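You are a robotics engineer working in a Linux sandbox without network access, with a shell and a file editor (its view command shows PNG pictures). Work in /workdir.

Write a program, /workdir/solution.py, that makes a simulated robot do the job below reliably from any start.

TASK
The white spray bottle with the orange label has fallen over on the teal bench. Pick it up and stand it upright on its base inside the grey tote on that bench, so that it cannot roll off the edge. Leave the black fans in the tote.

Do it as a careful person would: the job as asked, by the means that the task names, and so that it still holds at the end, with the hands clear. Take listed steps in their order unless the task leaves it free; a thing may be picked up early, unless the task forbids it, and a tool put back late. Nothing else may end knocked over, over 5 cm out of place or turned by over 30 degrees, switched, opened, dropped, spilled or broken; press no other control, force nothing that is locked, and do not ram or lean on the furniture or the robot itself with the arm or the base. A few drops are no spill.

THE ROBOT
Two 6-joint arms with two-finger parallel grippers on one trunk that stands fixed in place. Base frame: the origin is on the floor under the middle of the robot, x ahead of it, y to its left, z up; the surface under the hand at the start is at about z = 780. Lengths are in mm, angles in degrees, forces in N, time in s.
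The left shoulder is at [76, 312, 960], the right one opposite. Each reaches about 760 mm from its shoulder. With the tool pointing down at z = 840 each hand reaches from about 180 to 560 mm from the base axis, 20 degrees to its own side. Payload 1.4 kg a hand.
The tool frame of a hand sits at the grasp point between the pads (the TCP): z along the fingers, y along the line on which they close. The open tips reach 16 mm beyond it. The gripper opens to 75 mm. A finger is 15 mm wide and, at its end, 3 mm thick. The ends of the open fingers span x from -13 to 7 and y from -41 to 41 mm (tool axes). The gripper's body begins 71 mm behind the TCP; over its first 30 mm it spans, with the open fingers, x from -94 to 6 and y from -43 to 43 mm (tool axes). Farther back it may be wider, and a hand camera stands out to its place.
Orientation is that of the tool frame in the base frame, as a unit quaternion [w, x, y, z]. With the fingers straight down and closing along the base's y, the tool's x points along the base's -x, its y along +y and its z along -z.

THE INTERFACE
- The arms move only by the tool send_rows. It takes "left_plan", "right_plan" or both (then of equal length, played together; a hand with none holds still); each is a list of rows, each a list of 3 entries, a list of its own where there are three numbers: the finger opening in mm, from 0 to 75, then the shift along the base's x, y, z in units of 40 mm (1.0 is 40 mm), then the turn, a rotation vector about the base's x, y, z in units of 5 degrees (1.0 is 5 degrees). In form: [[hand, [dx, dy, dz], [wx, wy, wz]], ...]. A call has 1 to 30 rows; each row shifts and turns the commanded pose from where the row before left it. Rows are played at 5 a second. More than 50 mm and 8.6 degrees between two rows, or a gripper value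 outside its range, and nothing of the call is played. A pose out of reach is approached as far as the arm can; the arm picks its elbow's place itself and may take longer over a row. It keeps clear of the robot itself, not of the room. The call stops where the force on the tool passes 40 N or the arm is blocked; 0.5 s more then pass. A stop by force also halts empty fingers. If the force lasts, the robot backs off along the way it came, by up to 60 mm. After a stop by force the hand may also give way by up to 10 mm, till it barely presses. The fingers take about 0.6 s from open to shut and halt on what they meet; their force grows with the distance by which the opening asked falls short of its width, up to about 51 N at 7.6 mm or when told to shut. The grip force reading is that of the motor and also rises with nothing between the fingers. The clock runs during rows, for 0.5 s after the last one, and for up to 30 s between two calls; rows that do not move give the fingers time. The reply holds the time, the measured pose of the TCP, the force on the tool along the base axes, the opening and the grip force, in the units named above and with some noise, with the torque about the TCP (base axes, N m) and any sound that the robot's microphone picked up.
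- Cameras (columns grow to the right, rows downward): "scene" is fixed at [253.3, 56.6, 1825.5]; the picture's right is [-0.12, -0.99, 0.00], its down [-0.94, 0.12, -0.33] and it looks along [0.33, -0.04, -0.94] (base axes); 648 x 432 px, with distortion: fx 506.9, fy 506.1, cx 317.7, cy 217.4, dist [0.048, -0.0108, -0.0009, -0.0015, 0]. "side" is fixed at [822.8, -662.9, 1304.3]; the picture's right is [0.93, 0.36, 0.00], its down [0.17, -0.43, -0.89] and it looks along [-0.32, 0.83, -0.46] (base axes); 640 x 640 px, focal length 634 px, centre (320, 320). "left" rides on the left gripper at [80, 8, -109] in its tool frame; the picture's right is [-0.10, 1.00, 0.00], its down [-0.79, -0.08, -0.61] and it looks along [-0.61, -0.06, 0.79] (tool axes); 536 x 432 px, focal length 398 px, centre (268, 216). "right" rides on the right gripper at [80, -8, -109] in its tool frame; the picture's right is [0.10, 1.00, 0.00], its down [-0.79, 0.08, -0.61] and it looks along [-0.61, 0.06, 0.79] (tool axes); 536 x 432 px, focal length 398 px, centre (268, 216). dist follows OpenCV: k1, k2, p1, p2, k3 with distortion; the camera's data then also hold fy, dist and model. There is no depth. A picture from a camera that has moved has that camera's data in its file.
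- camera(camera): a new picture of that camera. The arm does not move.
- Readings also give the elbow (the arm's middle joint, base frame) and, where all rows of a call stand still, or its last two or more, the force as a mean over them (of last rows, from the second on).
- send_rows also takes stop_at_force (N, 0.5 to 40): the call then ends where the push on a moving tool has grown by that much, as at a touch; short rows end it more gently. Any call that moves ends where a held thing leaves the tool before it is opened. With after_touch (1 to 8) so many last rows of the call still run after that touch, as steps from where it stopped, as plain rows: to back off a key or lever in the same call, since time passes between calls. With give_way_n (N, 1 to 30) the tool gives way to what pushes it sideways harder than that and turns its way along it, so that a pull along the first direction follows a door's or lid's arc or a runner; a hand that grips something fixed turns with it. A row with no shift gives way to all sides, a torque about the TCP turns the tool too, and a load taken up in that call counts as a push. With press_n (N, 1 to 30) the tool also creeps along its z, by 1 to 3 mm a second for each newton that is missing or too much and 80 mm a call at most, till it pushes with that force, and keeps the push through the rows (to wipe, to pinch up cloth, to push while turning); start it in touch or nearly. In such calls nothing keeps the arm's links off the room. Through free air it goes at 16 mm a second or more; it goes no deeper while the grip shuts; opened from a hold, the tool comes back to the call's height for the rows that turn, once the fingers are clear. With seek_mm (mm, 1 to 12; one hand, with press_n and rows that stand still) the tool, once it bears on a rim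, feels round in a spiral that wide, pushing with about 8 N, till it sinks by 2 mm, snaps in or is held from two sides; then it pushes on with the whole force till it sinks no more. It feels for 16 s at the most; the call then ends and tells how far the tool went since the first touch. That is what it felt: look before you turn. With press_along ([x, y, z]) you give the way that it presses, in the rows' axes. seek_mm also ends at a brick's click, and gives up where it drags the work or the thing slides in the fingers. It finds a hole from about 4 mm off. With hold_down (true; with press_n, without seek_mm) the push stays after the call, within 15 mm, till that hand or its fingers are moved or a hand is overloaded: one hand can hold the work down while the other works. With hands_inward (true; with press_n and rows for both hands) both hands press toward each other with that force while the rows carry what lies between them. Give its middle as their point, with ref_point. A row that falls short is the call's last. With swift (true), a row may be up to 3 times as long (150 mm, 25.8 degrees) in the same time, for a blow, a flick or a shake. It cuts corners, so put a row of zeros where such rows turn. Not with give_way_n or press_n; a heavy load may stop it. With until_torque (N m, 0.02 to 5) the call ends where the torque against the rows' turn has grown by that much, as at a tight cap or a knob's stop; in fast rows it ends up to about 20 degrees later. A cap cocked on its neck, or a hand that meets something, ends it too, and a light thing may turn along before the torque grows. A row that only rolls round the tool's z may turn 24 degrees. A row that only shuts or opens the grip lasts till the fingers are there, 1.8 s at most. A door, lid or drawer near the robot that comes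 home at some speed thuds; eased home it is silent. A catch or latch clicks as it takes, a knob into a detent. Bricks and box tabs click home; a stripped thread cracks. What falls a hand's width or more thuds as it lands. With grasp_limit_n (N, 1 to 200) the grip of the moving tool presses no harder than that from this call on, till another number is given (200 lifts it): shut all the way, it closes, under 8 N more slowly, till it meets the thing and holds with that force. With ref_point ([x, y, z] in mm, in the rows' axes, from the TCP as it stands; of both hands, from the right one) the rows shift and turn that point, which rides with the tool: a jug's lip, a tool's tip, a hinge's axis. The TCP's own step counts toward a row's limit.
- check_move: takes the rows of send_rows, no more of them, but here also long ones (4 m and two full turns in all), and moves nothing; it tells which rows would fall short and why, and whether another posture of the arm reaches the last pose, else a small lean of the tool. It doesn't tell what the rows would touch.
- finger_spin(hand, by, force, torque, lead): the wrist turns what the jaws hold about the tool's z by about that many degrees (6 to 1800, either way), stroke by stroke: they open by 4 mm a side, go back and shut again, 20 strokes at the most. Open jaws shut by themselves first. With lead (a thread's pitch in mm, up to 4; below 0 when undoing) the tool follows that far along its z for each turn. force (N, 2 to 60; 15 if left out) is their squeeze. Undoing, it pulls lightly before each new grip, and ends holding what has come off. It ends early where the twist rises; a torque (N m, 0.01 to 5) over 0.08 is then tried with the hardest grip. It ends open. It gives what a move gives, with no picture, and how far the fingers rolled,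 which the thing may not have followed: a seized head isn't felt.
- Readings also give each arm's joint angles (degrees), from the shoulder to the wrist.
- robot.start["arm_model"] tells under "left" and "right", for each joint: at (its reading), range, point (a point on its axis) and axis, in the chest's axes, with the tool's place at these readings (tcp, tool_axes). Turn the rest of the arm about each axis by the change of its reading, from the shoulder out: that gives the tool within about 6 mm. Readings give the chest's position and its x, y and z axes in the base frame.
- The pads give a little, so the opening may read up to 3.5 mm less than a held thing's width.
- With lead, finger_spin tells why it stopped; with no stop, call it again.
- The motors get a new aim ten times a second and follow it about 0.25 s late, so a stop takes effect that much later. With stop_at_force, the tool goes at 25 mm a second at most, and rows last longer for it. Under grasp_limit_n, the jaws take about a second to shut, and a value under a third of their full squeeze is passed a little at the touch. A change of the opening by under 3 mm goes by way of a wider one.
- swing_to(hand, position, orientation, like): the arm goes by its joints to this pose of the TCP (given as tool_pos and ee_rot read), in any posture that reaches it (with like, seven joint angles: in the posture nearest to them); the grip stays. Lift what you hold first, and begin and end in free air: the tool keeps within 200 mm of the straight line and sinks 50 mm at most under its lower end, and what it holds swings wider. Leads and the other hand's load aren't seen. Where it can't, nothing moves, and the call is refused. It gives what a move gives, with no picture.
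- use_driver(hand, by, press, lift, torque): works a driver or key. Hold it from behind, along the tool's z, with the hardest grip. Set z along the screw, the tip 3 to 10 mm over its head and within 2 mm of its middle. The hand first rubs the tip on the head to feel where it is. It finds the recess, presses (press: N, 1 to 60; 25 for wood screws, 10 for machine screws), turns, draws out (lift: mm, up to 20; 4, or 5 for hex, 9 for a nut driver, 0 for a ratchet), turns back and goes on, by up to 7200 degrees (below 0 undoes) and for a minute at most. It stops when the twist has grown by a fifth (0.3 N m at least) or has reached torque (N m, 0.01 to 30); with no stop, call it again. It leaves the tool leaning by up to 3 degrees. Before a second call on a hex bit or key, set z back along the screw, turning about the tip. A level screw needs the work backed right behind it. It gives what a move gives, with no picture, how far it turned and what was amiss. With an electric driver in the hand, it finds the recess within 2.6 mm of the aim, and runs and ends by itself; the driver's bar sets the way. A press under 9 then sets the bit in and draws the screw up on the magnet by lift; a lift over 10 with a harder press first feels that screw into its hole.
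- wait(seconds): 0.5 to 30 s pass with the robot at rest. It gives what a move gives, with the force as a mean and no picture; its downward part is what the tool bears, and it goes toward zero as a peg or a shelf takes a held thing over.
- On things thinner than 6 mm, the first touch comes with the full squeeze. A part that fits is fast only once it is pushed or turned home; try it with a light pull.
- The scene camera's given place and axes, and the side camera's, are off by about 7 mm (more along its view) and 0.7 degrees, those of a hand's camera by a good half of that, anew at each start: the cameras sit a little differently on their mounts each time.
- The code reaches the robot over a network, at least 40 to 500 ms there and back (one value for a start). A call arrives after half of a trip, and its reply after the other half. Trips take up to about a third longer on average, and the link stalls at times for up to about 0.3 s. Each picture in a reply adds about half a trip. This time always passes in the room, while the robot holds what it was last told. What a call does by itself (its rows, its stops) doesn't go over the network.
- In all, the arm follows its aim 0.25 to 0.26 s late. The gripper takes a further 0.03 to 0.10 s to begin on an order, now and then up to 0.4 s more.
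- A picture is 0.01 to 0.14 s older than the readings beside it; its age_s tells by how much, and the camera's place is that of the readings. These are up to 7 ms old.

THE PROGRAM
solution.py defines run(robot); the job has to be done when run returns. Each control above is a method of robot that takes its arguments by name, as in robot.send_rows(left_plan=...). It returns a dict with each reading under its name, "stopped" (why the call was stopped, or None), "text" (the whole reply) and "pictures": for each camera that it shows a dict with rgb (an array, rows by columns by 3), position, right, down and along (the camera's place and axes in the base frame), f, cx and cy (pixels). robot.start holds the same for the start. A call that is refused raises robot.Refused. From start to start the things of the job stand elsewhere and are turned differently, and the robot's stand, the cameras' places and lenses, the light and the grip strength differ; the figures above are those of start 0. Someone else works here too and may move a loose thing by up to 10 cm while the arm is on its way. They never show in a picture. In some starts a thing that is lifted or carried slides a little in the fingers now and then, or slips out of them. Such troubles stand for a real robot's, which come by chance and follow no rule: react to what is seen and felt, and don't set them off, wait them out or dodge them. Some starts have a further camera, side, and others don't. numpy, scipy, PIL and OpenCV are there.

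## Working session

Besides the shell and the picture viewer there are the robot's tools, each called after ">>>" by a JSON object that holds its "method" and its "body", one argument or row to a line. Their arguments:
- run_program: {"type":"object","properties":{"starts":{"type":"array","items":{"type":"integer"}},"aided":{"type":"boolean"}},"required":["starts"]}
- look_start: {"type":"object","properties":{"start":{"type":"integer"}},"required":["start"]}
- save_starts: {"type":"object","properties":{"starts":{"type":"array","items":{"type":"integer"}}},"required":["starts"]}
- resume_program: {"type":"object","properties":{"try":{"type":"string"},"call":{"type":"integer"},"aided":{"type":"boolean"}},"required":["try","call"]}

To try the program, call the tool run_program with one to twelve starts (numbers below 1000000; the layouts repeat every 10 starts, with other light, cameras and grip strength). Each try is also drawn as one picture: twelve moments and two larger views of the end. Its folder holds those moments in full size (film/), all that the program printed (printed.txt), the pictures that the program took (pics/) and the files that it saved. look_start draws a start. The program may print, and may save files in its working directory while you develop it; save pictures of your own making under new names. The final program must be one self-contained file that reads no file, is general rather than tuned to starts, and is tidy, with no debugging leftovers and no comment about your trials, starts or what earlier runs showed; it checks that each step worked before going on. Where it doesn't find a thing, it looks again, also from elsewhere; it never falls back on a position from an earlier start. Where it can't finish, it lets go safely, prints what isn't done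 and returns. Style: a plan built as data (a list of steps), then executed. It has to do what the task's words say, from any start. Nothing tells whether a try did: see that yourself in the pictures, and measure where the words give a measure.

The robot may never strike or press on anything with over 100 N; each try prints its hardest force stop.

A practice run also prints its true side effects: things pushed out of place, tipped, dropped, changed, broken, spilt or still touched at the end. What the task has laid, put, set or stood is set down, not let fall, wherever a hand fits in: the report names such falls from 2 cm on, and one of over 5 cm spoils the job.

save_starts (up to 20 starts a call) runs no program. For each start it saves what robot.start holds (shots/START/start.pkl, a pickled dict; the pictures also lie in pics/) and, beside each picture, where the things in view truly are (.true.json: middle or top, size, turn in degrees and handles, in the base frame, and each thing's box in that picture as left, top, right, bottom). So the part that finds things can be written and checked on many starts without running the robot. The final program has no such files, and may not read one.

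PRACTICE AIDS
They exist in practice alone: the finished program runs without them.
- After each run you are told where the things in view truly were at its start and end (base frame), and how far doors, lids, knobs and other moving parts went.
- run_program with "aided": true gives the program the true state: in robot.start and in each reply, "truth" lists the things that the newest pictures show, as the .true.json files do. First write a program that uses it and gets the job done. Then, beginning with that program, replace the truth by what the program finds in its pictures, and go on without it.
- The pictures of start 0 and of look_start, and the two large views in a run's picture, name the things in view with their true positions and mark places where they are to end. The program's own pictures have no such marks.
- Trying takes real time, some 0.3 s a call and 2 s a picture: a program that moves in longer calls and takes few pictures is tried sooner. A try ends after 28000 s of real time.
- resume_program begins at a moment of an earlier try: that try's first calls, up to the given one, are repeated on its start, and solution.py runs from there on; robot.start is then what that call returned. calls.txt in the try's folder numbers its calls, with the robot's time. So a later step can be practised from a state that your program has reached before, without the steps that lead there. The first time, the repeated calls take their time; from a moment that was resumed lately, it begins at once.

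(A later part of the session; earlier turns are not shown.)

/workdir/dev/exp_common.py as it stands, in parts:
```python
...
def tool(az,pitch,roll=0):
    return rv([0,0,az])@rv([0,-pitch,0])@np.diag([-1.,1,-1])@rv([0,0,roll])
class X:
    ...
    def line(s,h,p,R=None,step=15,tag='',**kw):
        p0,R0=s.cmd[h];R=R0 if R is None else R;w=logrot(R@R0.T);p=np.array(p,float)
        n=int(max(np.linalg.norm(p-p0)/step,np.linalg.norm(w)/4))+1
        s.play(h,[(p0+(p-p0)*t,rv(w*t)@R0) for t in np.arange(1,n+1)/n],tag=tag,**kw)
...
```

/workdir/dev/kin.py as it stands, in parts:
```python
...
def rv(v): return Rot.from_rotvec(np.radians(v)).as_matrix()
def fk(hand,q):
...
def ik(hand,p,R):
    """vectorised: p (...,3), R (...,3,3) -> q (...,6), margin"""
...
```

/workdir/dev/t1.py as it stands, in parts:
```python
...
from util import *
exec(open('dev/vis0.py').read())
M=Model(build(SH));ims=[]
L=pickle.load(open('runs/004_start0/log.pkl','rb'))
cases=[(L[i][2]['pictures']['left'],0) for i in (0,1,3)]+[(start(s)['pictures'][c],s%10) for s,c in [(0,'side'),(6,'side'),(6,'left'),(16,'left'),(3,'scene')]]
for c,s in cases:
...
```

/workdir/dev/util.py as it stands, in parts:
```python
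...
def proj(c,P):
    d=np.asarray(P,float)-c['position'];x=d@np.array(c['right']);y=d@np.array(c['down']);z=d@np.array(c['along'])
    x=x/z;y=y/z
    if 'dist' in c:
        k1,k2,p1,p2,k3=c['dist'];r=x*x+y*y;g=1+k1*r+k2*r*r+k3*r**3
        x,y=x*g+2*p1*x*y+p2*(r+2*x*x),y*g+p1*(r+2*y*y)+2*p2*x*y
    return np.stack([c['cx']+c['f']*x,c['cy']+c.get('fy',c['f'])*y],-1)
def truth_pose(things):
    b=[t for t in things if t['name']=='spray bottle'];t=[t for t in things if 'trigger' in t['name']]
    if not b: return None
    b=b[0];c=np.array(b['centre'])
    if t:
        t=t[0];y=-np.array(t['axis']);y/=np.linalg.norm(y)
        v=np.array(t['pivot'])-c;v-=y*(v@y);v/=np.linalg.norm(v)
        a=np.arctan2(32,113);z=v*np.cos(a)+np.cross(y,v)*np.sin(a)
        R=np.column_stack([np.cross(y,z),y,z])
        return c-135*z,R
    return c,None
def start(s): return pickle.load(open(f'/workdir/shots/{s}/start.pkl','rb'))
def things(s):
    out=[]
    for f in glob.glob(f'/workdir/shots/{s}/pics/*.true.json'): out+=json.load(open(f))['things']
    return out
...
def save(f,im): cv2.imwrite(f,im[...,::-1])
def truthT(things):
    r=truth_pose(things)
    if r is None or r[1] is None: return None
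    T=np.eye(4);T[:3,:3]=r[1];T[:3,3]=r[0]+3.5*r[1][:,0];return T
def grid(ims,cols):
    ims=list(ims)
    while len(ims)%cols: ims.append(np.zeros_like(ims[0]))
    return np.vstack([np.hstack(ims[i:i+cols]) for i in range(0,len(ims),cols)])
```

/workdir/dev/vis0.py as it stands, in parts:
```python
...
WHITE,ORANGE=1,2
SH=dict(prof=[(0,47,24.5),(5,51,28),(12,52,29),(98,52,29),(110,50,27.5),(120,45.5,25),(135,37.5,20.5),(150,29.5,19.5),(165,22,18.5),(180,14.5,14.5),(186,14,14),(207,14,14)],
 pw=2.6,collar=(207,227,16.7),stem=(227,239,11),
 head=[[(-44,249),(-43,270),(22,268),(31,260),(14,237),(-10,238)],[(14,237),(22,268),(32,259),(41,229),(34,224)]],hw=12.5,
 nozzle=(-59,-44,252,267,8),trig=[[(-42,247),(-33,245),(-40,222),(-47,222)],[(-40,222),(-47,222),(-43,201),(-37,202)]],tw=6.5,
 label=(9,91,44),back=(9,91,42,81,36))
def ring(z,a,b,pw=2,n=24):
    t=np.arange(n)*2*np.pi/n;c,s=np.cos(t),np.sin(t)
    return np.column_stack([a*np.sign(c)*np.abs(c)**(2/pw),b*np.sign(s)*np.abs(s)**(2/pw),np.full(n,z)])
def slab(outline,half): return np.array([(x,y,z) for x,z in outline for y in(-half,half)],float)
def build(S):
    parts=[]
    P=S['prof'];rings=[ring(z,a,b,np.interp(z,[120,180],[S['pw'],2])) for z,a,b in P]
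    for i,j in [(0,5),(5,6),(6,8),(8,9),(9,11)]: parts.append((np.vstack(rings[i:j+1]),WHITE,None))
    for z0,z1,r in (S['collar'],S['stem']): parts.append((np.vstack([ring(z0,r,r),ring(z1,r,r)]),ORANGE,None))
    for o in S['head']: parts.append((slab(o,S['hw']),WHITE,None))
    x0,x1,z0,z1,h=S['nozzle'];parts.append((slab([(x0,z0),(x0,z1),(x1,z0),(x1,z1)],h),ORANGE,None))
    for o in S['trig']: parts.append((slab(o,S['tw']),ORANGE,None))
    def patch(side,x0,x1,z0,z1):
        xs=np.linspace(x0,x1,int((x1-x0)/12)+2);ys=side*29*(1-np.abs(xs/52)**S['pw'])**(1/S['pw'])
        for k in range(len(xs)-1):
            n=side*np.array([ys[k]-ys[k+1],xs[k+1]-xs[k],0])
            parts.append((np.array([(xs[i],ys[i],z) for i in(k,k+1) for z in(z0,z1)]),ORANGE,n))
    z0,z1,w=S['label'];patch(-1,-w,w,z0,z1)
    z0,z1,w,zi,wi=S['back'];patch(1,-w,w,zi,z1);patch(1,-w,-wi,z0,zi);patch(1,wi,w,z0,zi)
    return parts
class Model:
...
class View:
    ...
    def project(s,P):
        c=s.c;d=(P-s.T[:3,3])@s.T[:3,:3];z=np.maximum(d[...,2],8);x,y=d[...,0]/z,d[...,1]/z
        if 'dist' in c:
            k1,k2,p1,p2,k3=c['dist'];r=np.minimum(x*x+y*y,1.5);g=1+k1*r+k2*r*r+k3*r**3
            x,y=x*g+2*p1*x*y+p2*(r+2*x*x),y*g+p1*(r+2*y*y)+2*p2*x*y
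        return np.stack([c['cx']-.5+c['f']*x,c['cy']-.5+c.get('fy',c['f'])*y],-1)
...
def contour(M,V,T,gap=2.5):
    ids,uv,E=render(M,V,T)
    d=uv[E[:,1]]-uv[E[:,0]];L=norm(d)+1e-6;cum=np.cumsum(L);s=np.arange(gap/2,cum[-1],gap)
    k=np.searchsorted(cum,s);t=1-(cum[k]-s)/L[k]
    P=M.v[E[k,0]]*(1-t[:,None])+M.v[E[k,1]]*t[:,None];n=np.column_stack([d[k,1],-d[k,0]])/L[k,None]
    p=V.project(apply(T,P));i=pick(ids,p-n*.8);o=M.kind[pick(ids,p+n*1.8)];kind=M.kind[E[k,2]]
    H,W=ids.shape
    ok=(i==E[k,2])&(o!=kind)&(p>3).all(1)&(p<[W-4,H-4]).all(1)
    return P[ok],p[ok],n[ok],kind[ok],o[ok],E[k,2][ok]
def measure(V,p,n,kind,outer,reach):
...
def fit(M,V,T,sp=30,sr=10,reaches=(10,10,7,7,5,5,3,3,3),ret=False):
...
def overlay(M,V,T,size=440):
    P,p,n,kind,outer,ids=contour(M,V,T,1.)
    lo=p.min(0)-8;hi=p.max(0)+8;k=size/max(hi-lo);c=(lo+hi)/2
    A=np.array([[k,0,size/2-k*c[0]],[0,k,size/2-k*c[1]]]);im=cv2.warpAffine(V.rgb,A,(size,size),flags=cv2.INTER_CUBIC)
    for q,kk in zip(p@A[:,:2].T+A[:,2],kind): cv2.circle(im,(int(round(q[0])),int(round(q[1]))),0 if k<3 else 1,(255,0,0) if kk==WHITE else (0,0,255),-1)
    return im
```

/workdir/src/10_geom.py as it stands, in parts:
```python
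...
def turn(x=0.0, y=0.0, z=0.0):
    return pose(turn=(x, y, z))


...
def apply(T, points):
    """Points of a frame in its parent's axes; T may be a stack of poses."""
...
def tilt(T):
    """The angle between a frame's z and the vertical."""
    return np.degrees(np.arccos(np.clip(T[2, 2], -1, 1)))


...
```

View /workdir/dev/a.png

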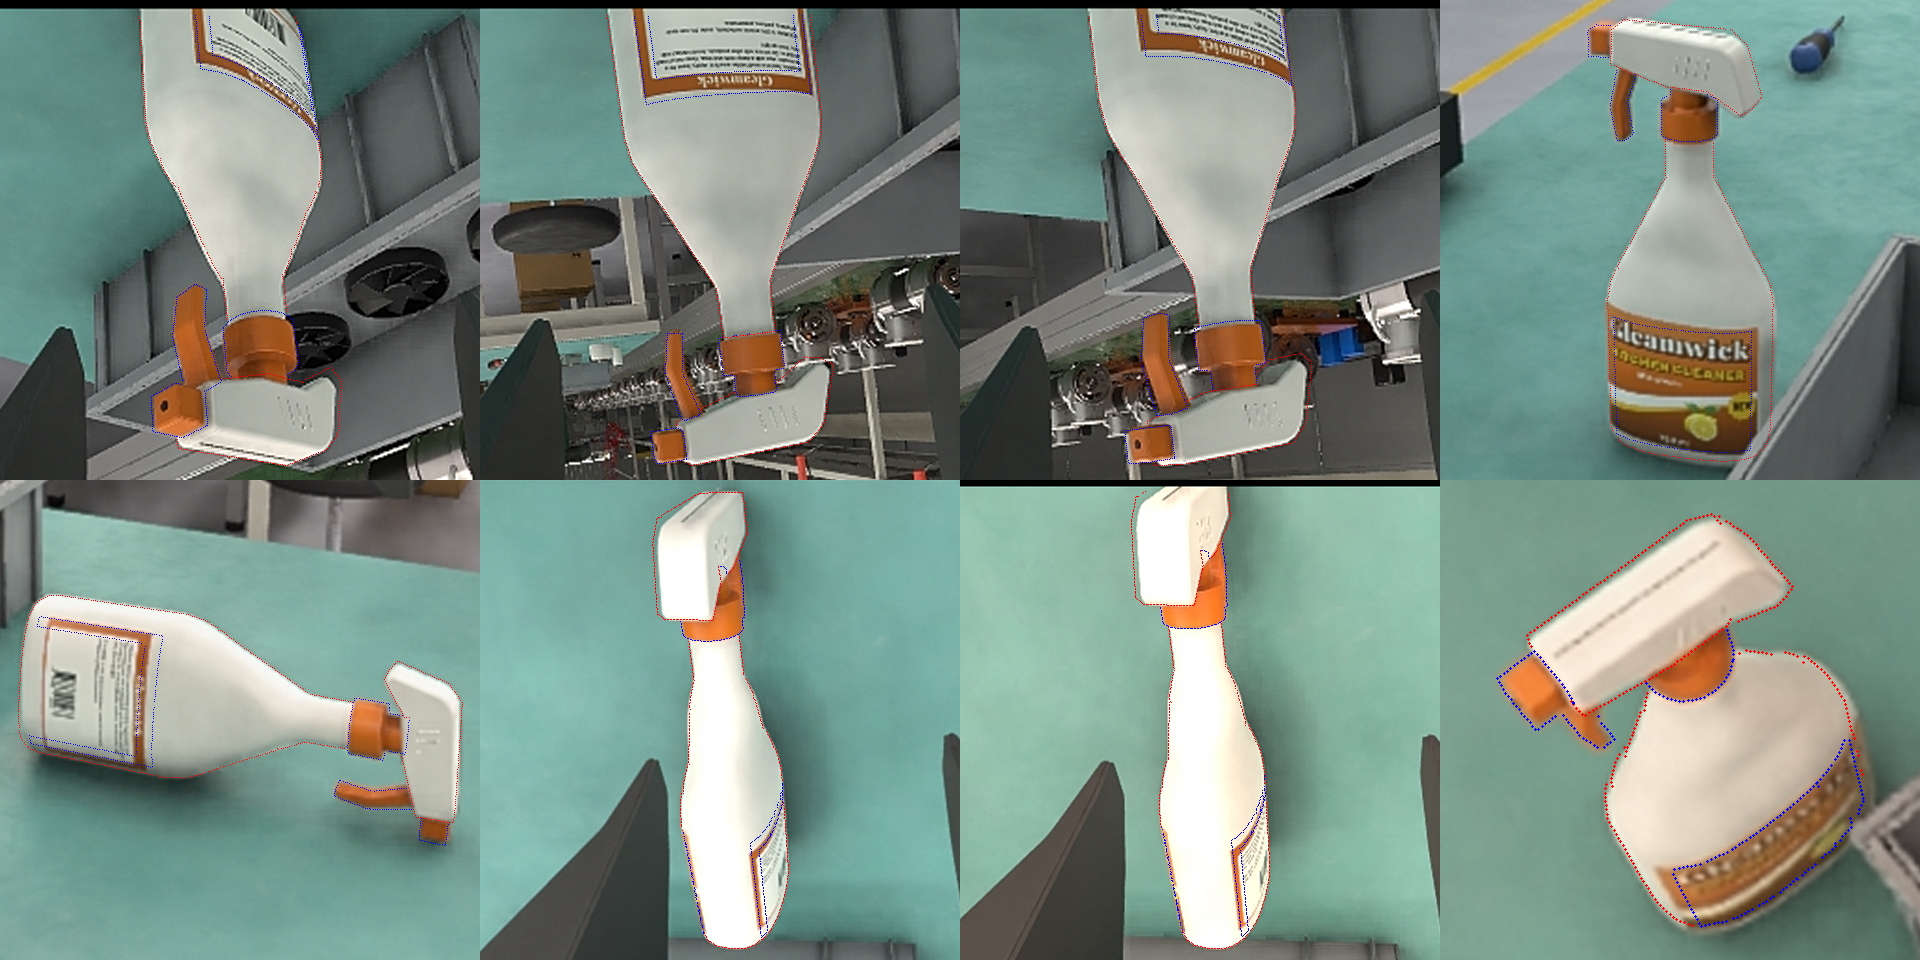

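```bash
cd /workdir; cat > dev/t2.py <<'E'
import sys,copy;sys.path.insert(0,'dev')
from util import *
src=open('dev/vis0.py').read()
src=src.replace("def slab(outline,half): return np.array([(x,y,z) for x,z in outline for y in(-half,half)],float)",
'''def slab(outline,half,r=0):
    o=np.array(outline,float);d=o-o.mean(0);inner=o-r*d/np.abs(d).max(0)
    return np.array([(x,y*h,z) for pts,h in((o,half-r),(inner,half)) for x,z in pts for y in(-1,1)],float)''')
src=src.replace("slab(o,S['hw'])","slab(o,S['hw'],S['hr'])").replace(",h),ORANGE",",h,1),ORANGE").replace("slab(o,S['tw'])","slab(o,S['tw'],1)")
src=src.replace("int((x1-x0)/12)+2","7 if x1-x0>40 else 2")
src=src.replace("return P[ok],p[ok]","global LAST;LAST=(E[k,0][ok],E[k,1][ok],t[ok])\n    return P[ok],p[ok]")
exec(src)
SH['hr']=2.5;SH['label']=(7,91,46);SH['back']=(11,85,42,77,37)
def flat(S):
    out=[]
    def rec(x):
        if isinstance(x,(list,tuple)): [rec(y) for y in x]
        else: out.append(float(x))
    for k in S: rec(S[k])
    return np.array(out)
def unflat(S,v):
    it=iter(v)
    def rec(x): return [rec(y) for y in x] if isinstance(x,(list,tuple)) else next(it)
    return {k:rec(S[k]) for k in S}
th0=flat(SH);sig=np.full(len(th0),1.5)
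mask=copy.deepcopy(unflat(SH,sig))
for r in mask['prof']: r[0]=.02
mask['prof'][3][1:]=[.05,.05];mask['pw']=.3;mask['head'][0][1][1]=.1;mask['nozzle'][0]=.3;mask['label']=[4,4,4];mask['back']=[4]*5
sig=flat(mask)
L=pickle.load(open('runs/004_start0/log.pkl','rb'))
cases=[(L[i][2]['pictures']['left'],0) for i in (0,1,2,3)]
for d in sorted(glob.glob('shots/*')):
    s=int(d[6:])
    if s%10==7: continue
    st=start(s)
    for c in ('side','scene','left'):
        t=[t for t in json.load(open(f'{d}/pics/000_{c}.true.json'))['things'] if t['name']=='spray bottle' and 'box' in t]
        if t: cases.append((st['pictures'][c],s%10))
TT={s:truthT(things(s)) for s in range(7)}
M=Model(build(SH));data=[]
for c,s in cases:
    V=View(c);k=2 if c['rgb'].shape[1]==536 else 1
    T,o=fit(M,V,TT[s],reaches=(12*k,12*k,10*k,10,7,7,5,5,3,3,3),ret=True)
    P,p,n,kind,ids,off,w=o
    q=np.mean(w*(np.abs(off)<1.5))
    if q>.6 and len(P)>100: data.append([V,T])
print(len(cases),len(data))
th=th0.copy()
for it in range(7):
    S=unflat(SH,th);M=Model(build(S))
    dV=np.array([(Model(build(unflat(SH,th+e*1e-3))).v-M.v)*1e3 for e in np.eye(len(th))])
    A=np.diag(1/sig**2);b=(th0-th)/sig**2;qq=[]
    for D in data:
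        V,T=D;T,(P,p,n,kind,ids,off,w)=fit(M,V,T,reaches=(5,3,3,3),ret=True);D[1]=T
        P,p,n,kind,outer,ids=contour(M,V,T);off,w=measure(V,p,n,kind,outer,4);i0,i1,t=LAST
        X=apply(T,P);G=np.column_stack([((V.project(X+e*.1)-p)*n).sum(1)*10 for e in np.eye(3)])
        J=np.column_stack([G,np.radians(np.cross(X-X.mean(0),G))])
        dP=dV[:,i0]*(1-t[:,None])+dV[:,i1]*t[:,None];K=np.einsum('pnk,nk->np',dP,G@T[:3,:3])
        ww=np.sqrt(w/(1+(off/1.)**2))/2;J=J*ww[:,None];K=K*ww[:,None];r=off*ww
        Q,_=np.linalg.qr(J);K=K-Q@(Q.T@K);r=r-Q@(Q.T@r);A+=K.T@K;b+=K.T@r;qq.append(np.mean(w*(np.abs(off)<1)))
    th=th+np.linalg.solve(A,b);print(it,np.mean(qq))
S=unflat(SH,np.round(th,1).tolist())
for k in S: print(k,S[k])
M=Model(build(S));save('dev/a.png',grid([overlay(M,V,T,380) for V,T in data[:4]+data[4::9][:6]],5))
E
python3 dev/t2.py
```

```text
127 100
0 0.67110586
1 0.7871832
2 0.7933105
3 0.7965982
4 0.794724
5 0.79416347
6 0.7965049
prof [[0.0, 47.2, 25.1], [5.0, 52.1, 28.4], [12.0, 52.9, 29.3], [98.0, 52.0, 29.0], [110.0, 49.7, 27.5], [120.0, 45.3, 25.3], [135.0, 37.5, 21.0], [150.0, 29.5, 19.5], [165.0, 21.5, 20.1], [180.0, 14.0, 14.4], [186.0, 14.0, 14.0], [207.0, 13.6, 13.4]]
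pw 2.7
collar [208.5, 225.9, 16.1]
stem [227.0, 236.9, 10.7]
head [[[-44.5, 248.9], [-43.5, 270.0], [22.0, 266.6], [30.9, 259.6], [14.2, 236.8], [-10.4, 238.0]], [[10.4, 237.7], [21.2, 267.3], [31.0, 259.5], [39.2, 229.7], [33.5, 225.4]]]
hw 11.7
nozzle [-58.2, -44.7, 252.0, 266.3, 7.5]
trig [[[-40.3, 246.5], [-31.8, 244.5], [-40.0, 221.8], [-46.7, 220.1]], [[-39.5, 222.2], [-47.3, 222.1], [-43.4, 201.8], [-39.0, 201.2]]]
tw 6.6
label [13.1, 98.0, 47.6]
back [17.6, 86.1, 44.5, 79.1, 40.8]
hr 1.4
```

View /workdir/dev/a.png

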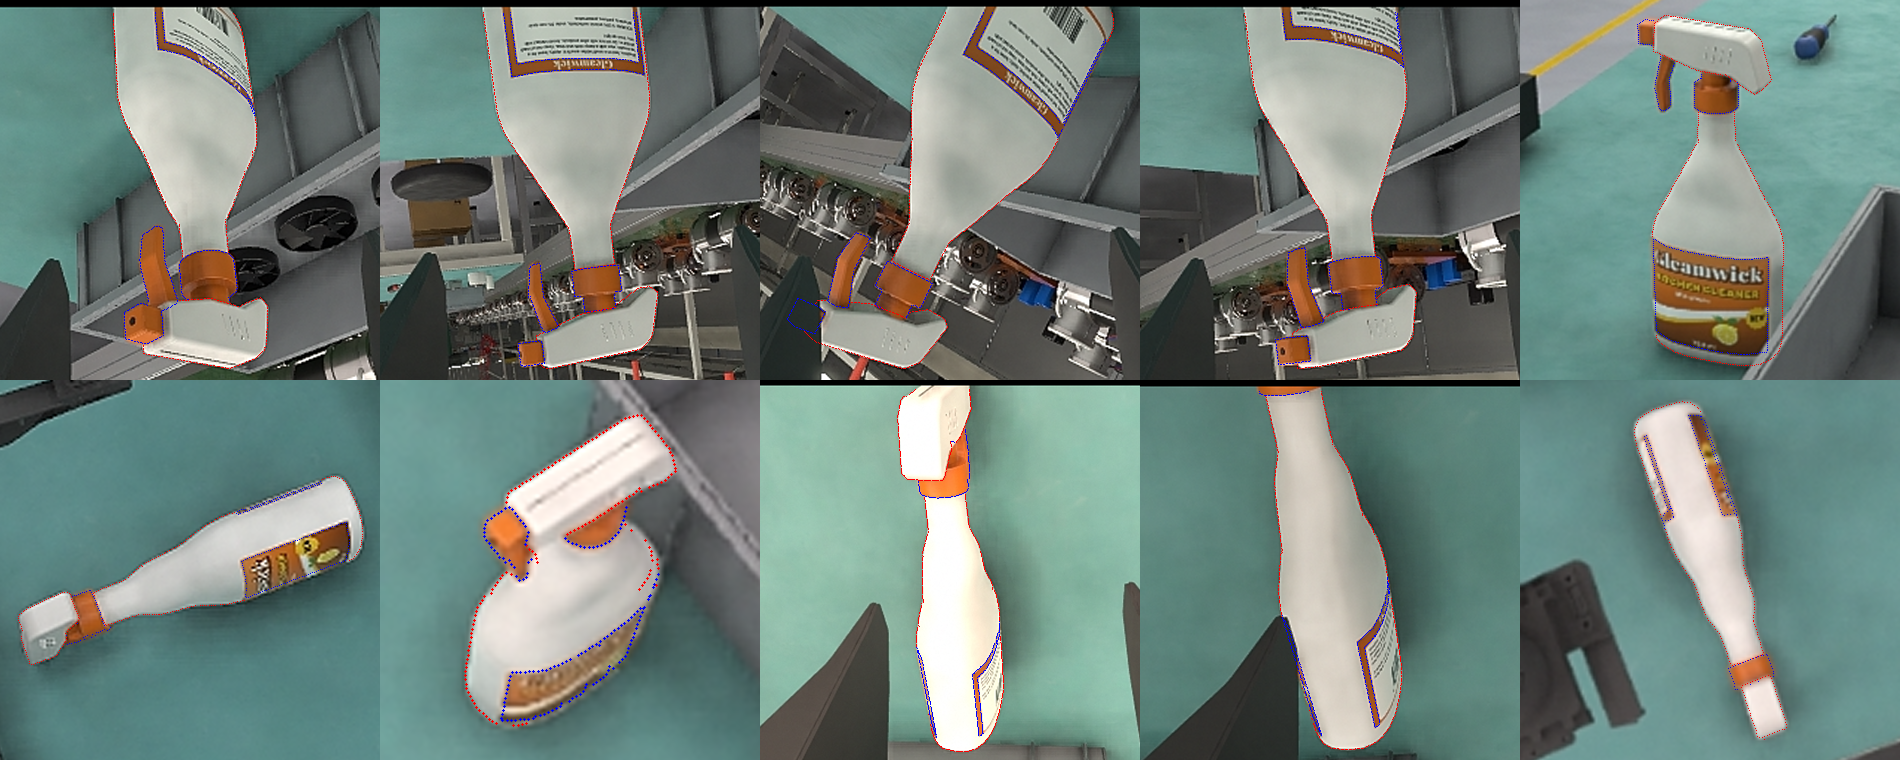

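```bash
cd /workdir; python3 - <<'E'
s=open('dev/vis0.py').read()
s=s.replace("def slab(outline,half): return np.array([(x,y,z) for x,z in outline for y in(-half,half)],float)",
'''def slab(outline,half,r=0):
    o=np.array(outline,float);d=o-o.mean(0);inner=o-r*d/np.abs(d).max(0)
    return np.array([(x,y*h,z) for pts,h in((o,half-r),(inner,half)) for x,z in pts for y in(-1,1)],float)''')
s=s.replace("slab(o,S['hw'])","slab(o,S['hw'],1.5)").replace(",h),ORANGE",",h,1),ORANGE").replace("slab(o,S['tw'])","slab(o,S['tw'],1)")
i=s.index('SH=dict');j=s.index('def ring')
s=s[:i]+'''SH=dict(prof=[(0,47,25),(5,52,28.4),(12,52.5,29),(98,52,29),(110,49.7,27.5),(120,45.3,25.3),(135,37.5,21),(150,29.5,19.7),(165,21.5,20),(180,14,14.4),(186,14,14),(209,13.6,13.5)],
 pw=2.7,collar=(208.5,226,16.1),stem=(226,238,10.7),
 head=[[(-44.5,249),(-43.5,270),(22,267),(31,259.5),(14,237),(-10.5,238)],[(10.5,237.5),(21,267),(31,259.5),(39,229.5),(33.5,225.5)]],hw=11.8,
 nozzle=(-58.5,-44.5,252,266.5,7.5),trig=[[(-40.5,246.5),(-32,244.5),(-40,222),(-47,221)],[(-39.5,222),(-47,222),(-43.5,201.5),(-39,201)]],tw=6.6,
 label=(13,98,47.5),back=(17.5,86,44.5,79,40.8))
'''+s[j:]
open('dev/vis0.py','w').write(s)
E
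cat > dev/t3.py <<'E'
import sys;sys.path.insert(0,'dev')
from util import *
exec(open('dev/vis0.py').read())
M=Model(build(SH));ims=[]
T0=turn(z=5)@turn(y=64)@turn(z=-90);T0[:3,3]=np.array([754,185,868])-135*T0[:3,2]
Rs=[]
for s,c in [(7,'scene'),(17,'scene'),(27,'scene'),(37,'scene'),(47,'scene'),(107,'scene'),(7,'side'),(17,'side'),(37,'side'),(777777,'side')]:
    V=View(start(s)['pictures'][c]);T=fit(M,V,T0,reaches=(20,15,10,10,7,7,5,5,3,3,3))
    print(np.round(apply(T,[-3.5,0,135])),np.round(T[:3,2],2),np.round(T[:3,0],2),round(tilt(T)));ims.append(overlay(M,V,T,380));Rs.append(T[:3,:3])
R=Rotation.from_matrix(Rs).mean().as_matrix();T=np.eye(4);T[:3,:3]=R;T[:3,3]=np.array([754,185,868])-R@[-3.5,0,135]
print(np.round(T,3).tolist());print(apply(T,[[0,0,100],[0,0,150],[0,0,193],[0,0,217],[0,0,253]]));v=apply(T,M.v);print(v.min(0),v.max(0))
np.save('dev/T7.npy',T)
save('dev/a.png',grid(ims,5))
from kin import *
exec(open('dev/exp_common.py').read())
# compliance
for cmd,pi,err,rot in [((515.5,100,1092),50,(-15.3,4.5,-40.3),(2.9,7.6,-.3)),((475.5,100,1112),65,(-15.6,1.6,-57.8),(4.4,10.9,-2)),((475.5,100,1112),80,(-13.8,.8,-72.6),(6.9,12.5,-2.7)),((475.5,100,1112),50,(-14.9,1.9,-38.3),(3.2,7.5,-1.2))]:
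    R=tool(0,pi);p=np.array(cmd);q0=ik('left',p,R)[0];R1=rv(rot)@R;q1=ik('left',p+err,R1)[0]
    G=tool(0,50).T@np.array([0,0,-252+85.])
    def h(q): P,Q,_=fk('left',q);return (P+Q@G)[2]
    tau=np.array([-(h(q1+e*.01)-h(q1))/np.radians(.01)*8e-3 for e in np.eye(6)])
    print(np.round(q1-q0,2),np.round(tau,2),np.round((q1-q0)/np.where(abs(tau)>.05,tau,np.nan),2))
E
python3 dev/t3.py
```

```text
[766. 209. 883.] [0.91 0.08 0.41] [ 0.09 -1.    0.  ] 66
[775. 166. 874.] [0.89 0.1  0.45] [ 0.1  -0.99  0.02] 63
[759. 170. 878.] [0.9  0.11 0.41] [ 0.09 -0.99  0.05] 66
[758. 187. 872.] [0.88 0.08 0.47] [ 0.08 -1.    0.03] 62
[759. 189. 860.] [0.88 0.1  0.46] [ 0.1  -0.99  0.02] 63
[768. 183. 874.] [0.89 0.08 0.44] [ 0.09 -1.    0.01] 64
[754. 193. 866.] [0.89 0.1  0.45] [ 0.09 -1.    0.04] 63
[756. 198. 864.] [0.89 0.08 0.45] [ 0.08 -1.    0.02] 63
[750. 182. 875.] [0.91 0.1  0.4 ] [ 0.09 -1.    0.04] 66
[754. 190. 871.] [0.89 0.1  0.44] [ 0.1  -0.99  0.02] 64
[[0.091, 0.439, 0.894, 633.611], [-0.996, 0.017, 0.093, 169.021], [0.025, -0.899, 0.438, 808.937], [0.0, 0.0, 0.0, 1.0]]
[[723.02346502 178.27625273 852.75219677]
 [767.72966127 182.90382958 874.65976509]
 [806.17699004 186.88354566 893.50027385]
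 [827.63596424 189.10478255 904.01590664]
 [859.82442553 192.43663787 919.78935584]]
[621.2022585  117.71498223 785.60889653] [878.85650629 252.03938015 936.5120076 ]
[ 0.02  1.77  2.57  3.94 -1.08  0.63] [-0.    3.49  2.67  0.7  -0.26  0.07] [ nan 0.51 0.96 5.59 4.08 9.14]
[-0.23  3.29  1.57  7.09 -3.36  1.  ] [-0.    3.4   3.17  1.16 -0.44  0.1 ] [ nan 0.97 0.5  6.11 7.59 9.93]
[-0.17  3.45  1.87  9.54 -3.43  1.27] [-0.    3.61  3.61  1.62 -0.48  0.16] [ nan 0.96 0.52 5.87 7.2  8.1 ]
[ 0.22  1.77  2.47  3.87 -1.64  0.14] [-0.    3.21  2.62  0.68 -0.29  0.07] [ nan 0.55 0.94 5.66 5.73 1.9 ]
```

View /workdir/dev/a.png

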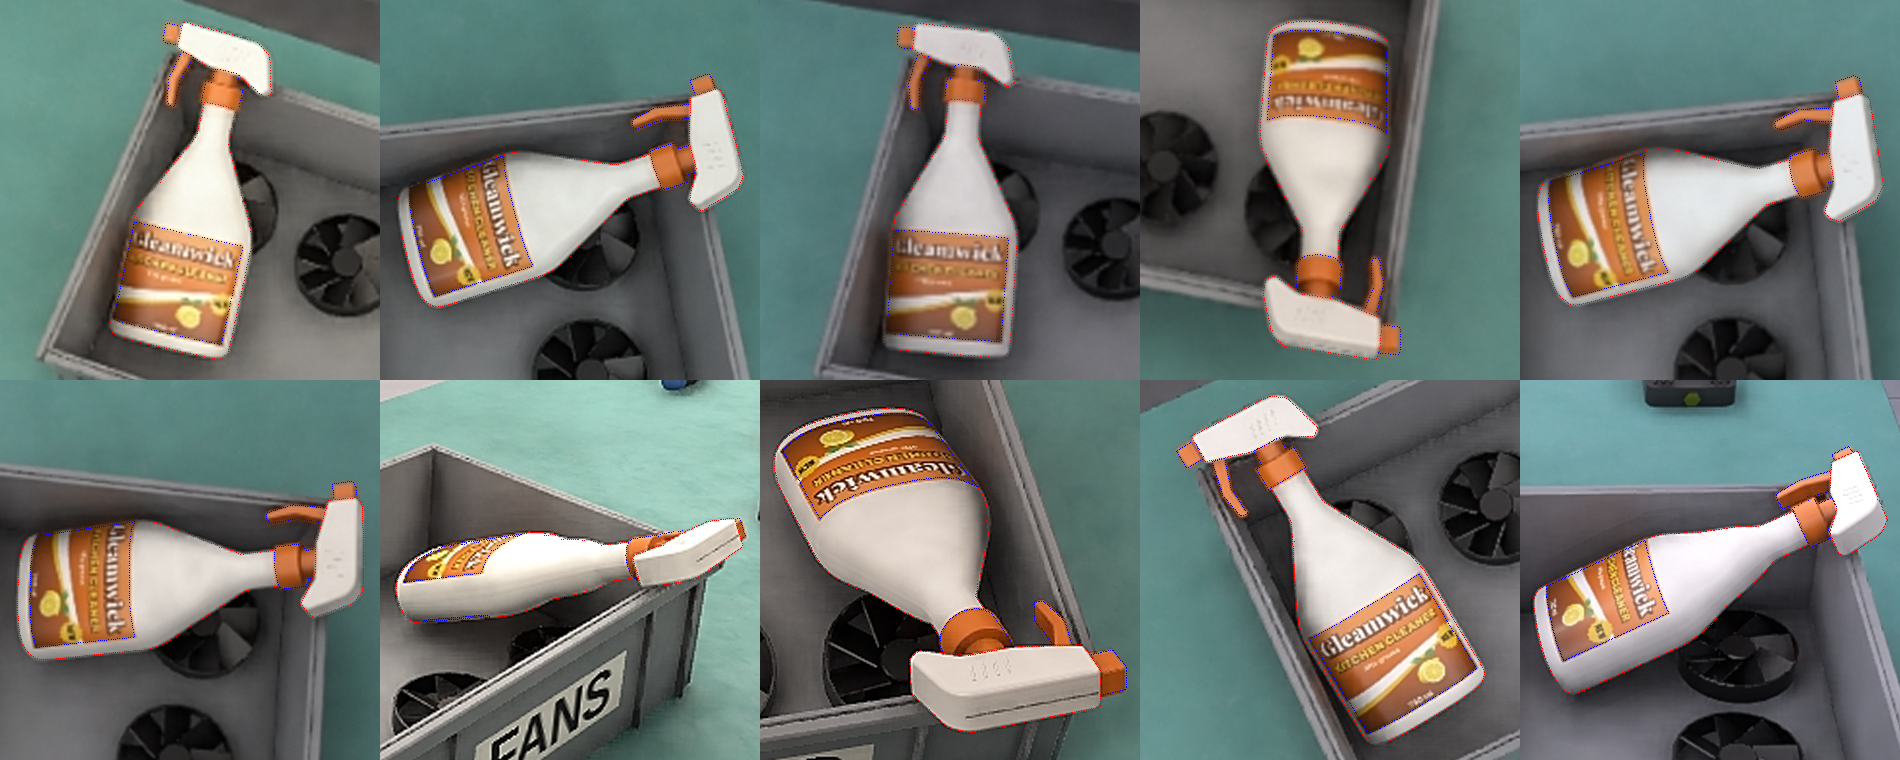

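```bash
cd /workdir; cat > dev/t4.py <<'E'
import sys;sys.path.insert(0,'dev')
from util import *
def top(c,z,x0,x1,y0,y1,k):
    Y,X=np.meshgrid(np.arange(y1,y0,-1/k),np.arange(x1,x0,-1/k))
    uv=proj(c,np.dstack([X,Y,X*0+z])).astype('f4')
    return cv2.remap(c['rgb'],uv[...,0]-.5,uv[...,1]-.5,cv2.INTER_CUBIC)
ims=[]
for s in (3,4,16,5):
    t=[t for t in things(s) if 'top' in t][0]['top']
    im=top(start(s)['pictures']['scene'],900,t[0]-200,t[0]+200,t[1]-240,t[1]+240,1)
    for a,b in((150,200),(134,184)):
        for sx in(-1,1):
            for sy in(-1,1): cv2.circle(im,(240+sy*b,200+sx*a),2,(255,0,0),-1)
    ims.append(im)
for s,z in ((16,860),(6,860),(16,890),(6,890)):
    im=top(start(s)['pictures']['scene'],z,-400,400,-480,480,.5)
    for x in range(-400,400,100): cv2.line(im,(0,int((400-x)/2)),(480,int((400-x)/2)),(255,0,0) if x==0 else (0,0,255))
    for y in range(-400,401,100): cv2.line(im,(int((480-y)/2),0),(int((480-y)/2),400),(255,0,0) if y==0 else (0,0,255))
    ims.append(im)
save('dev/a.png',grid(ims,4))
E
python3 dev/t4.py
```

```text
(no output)
```

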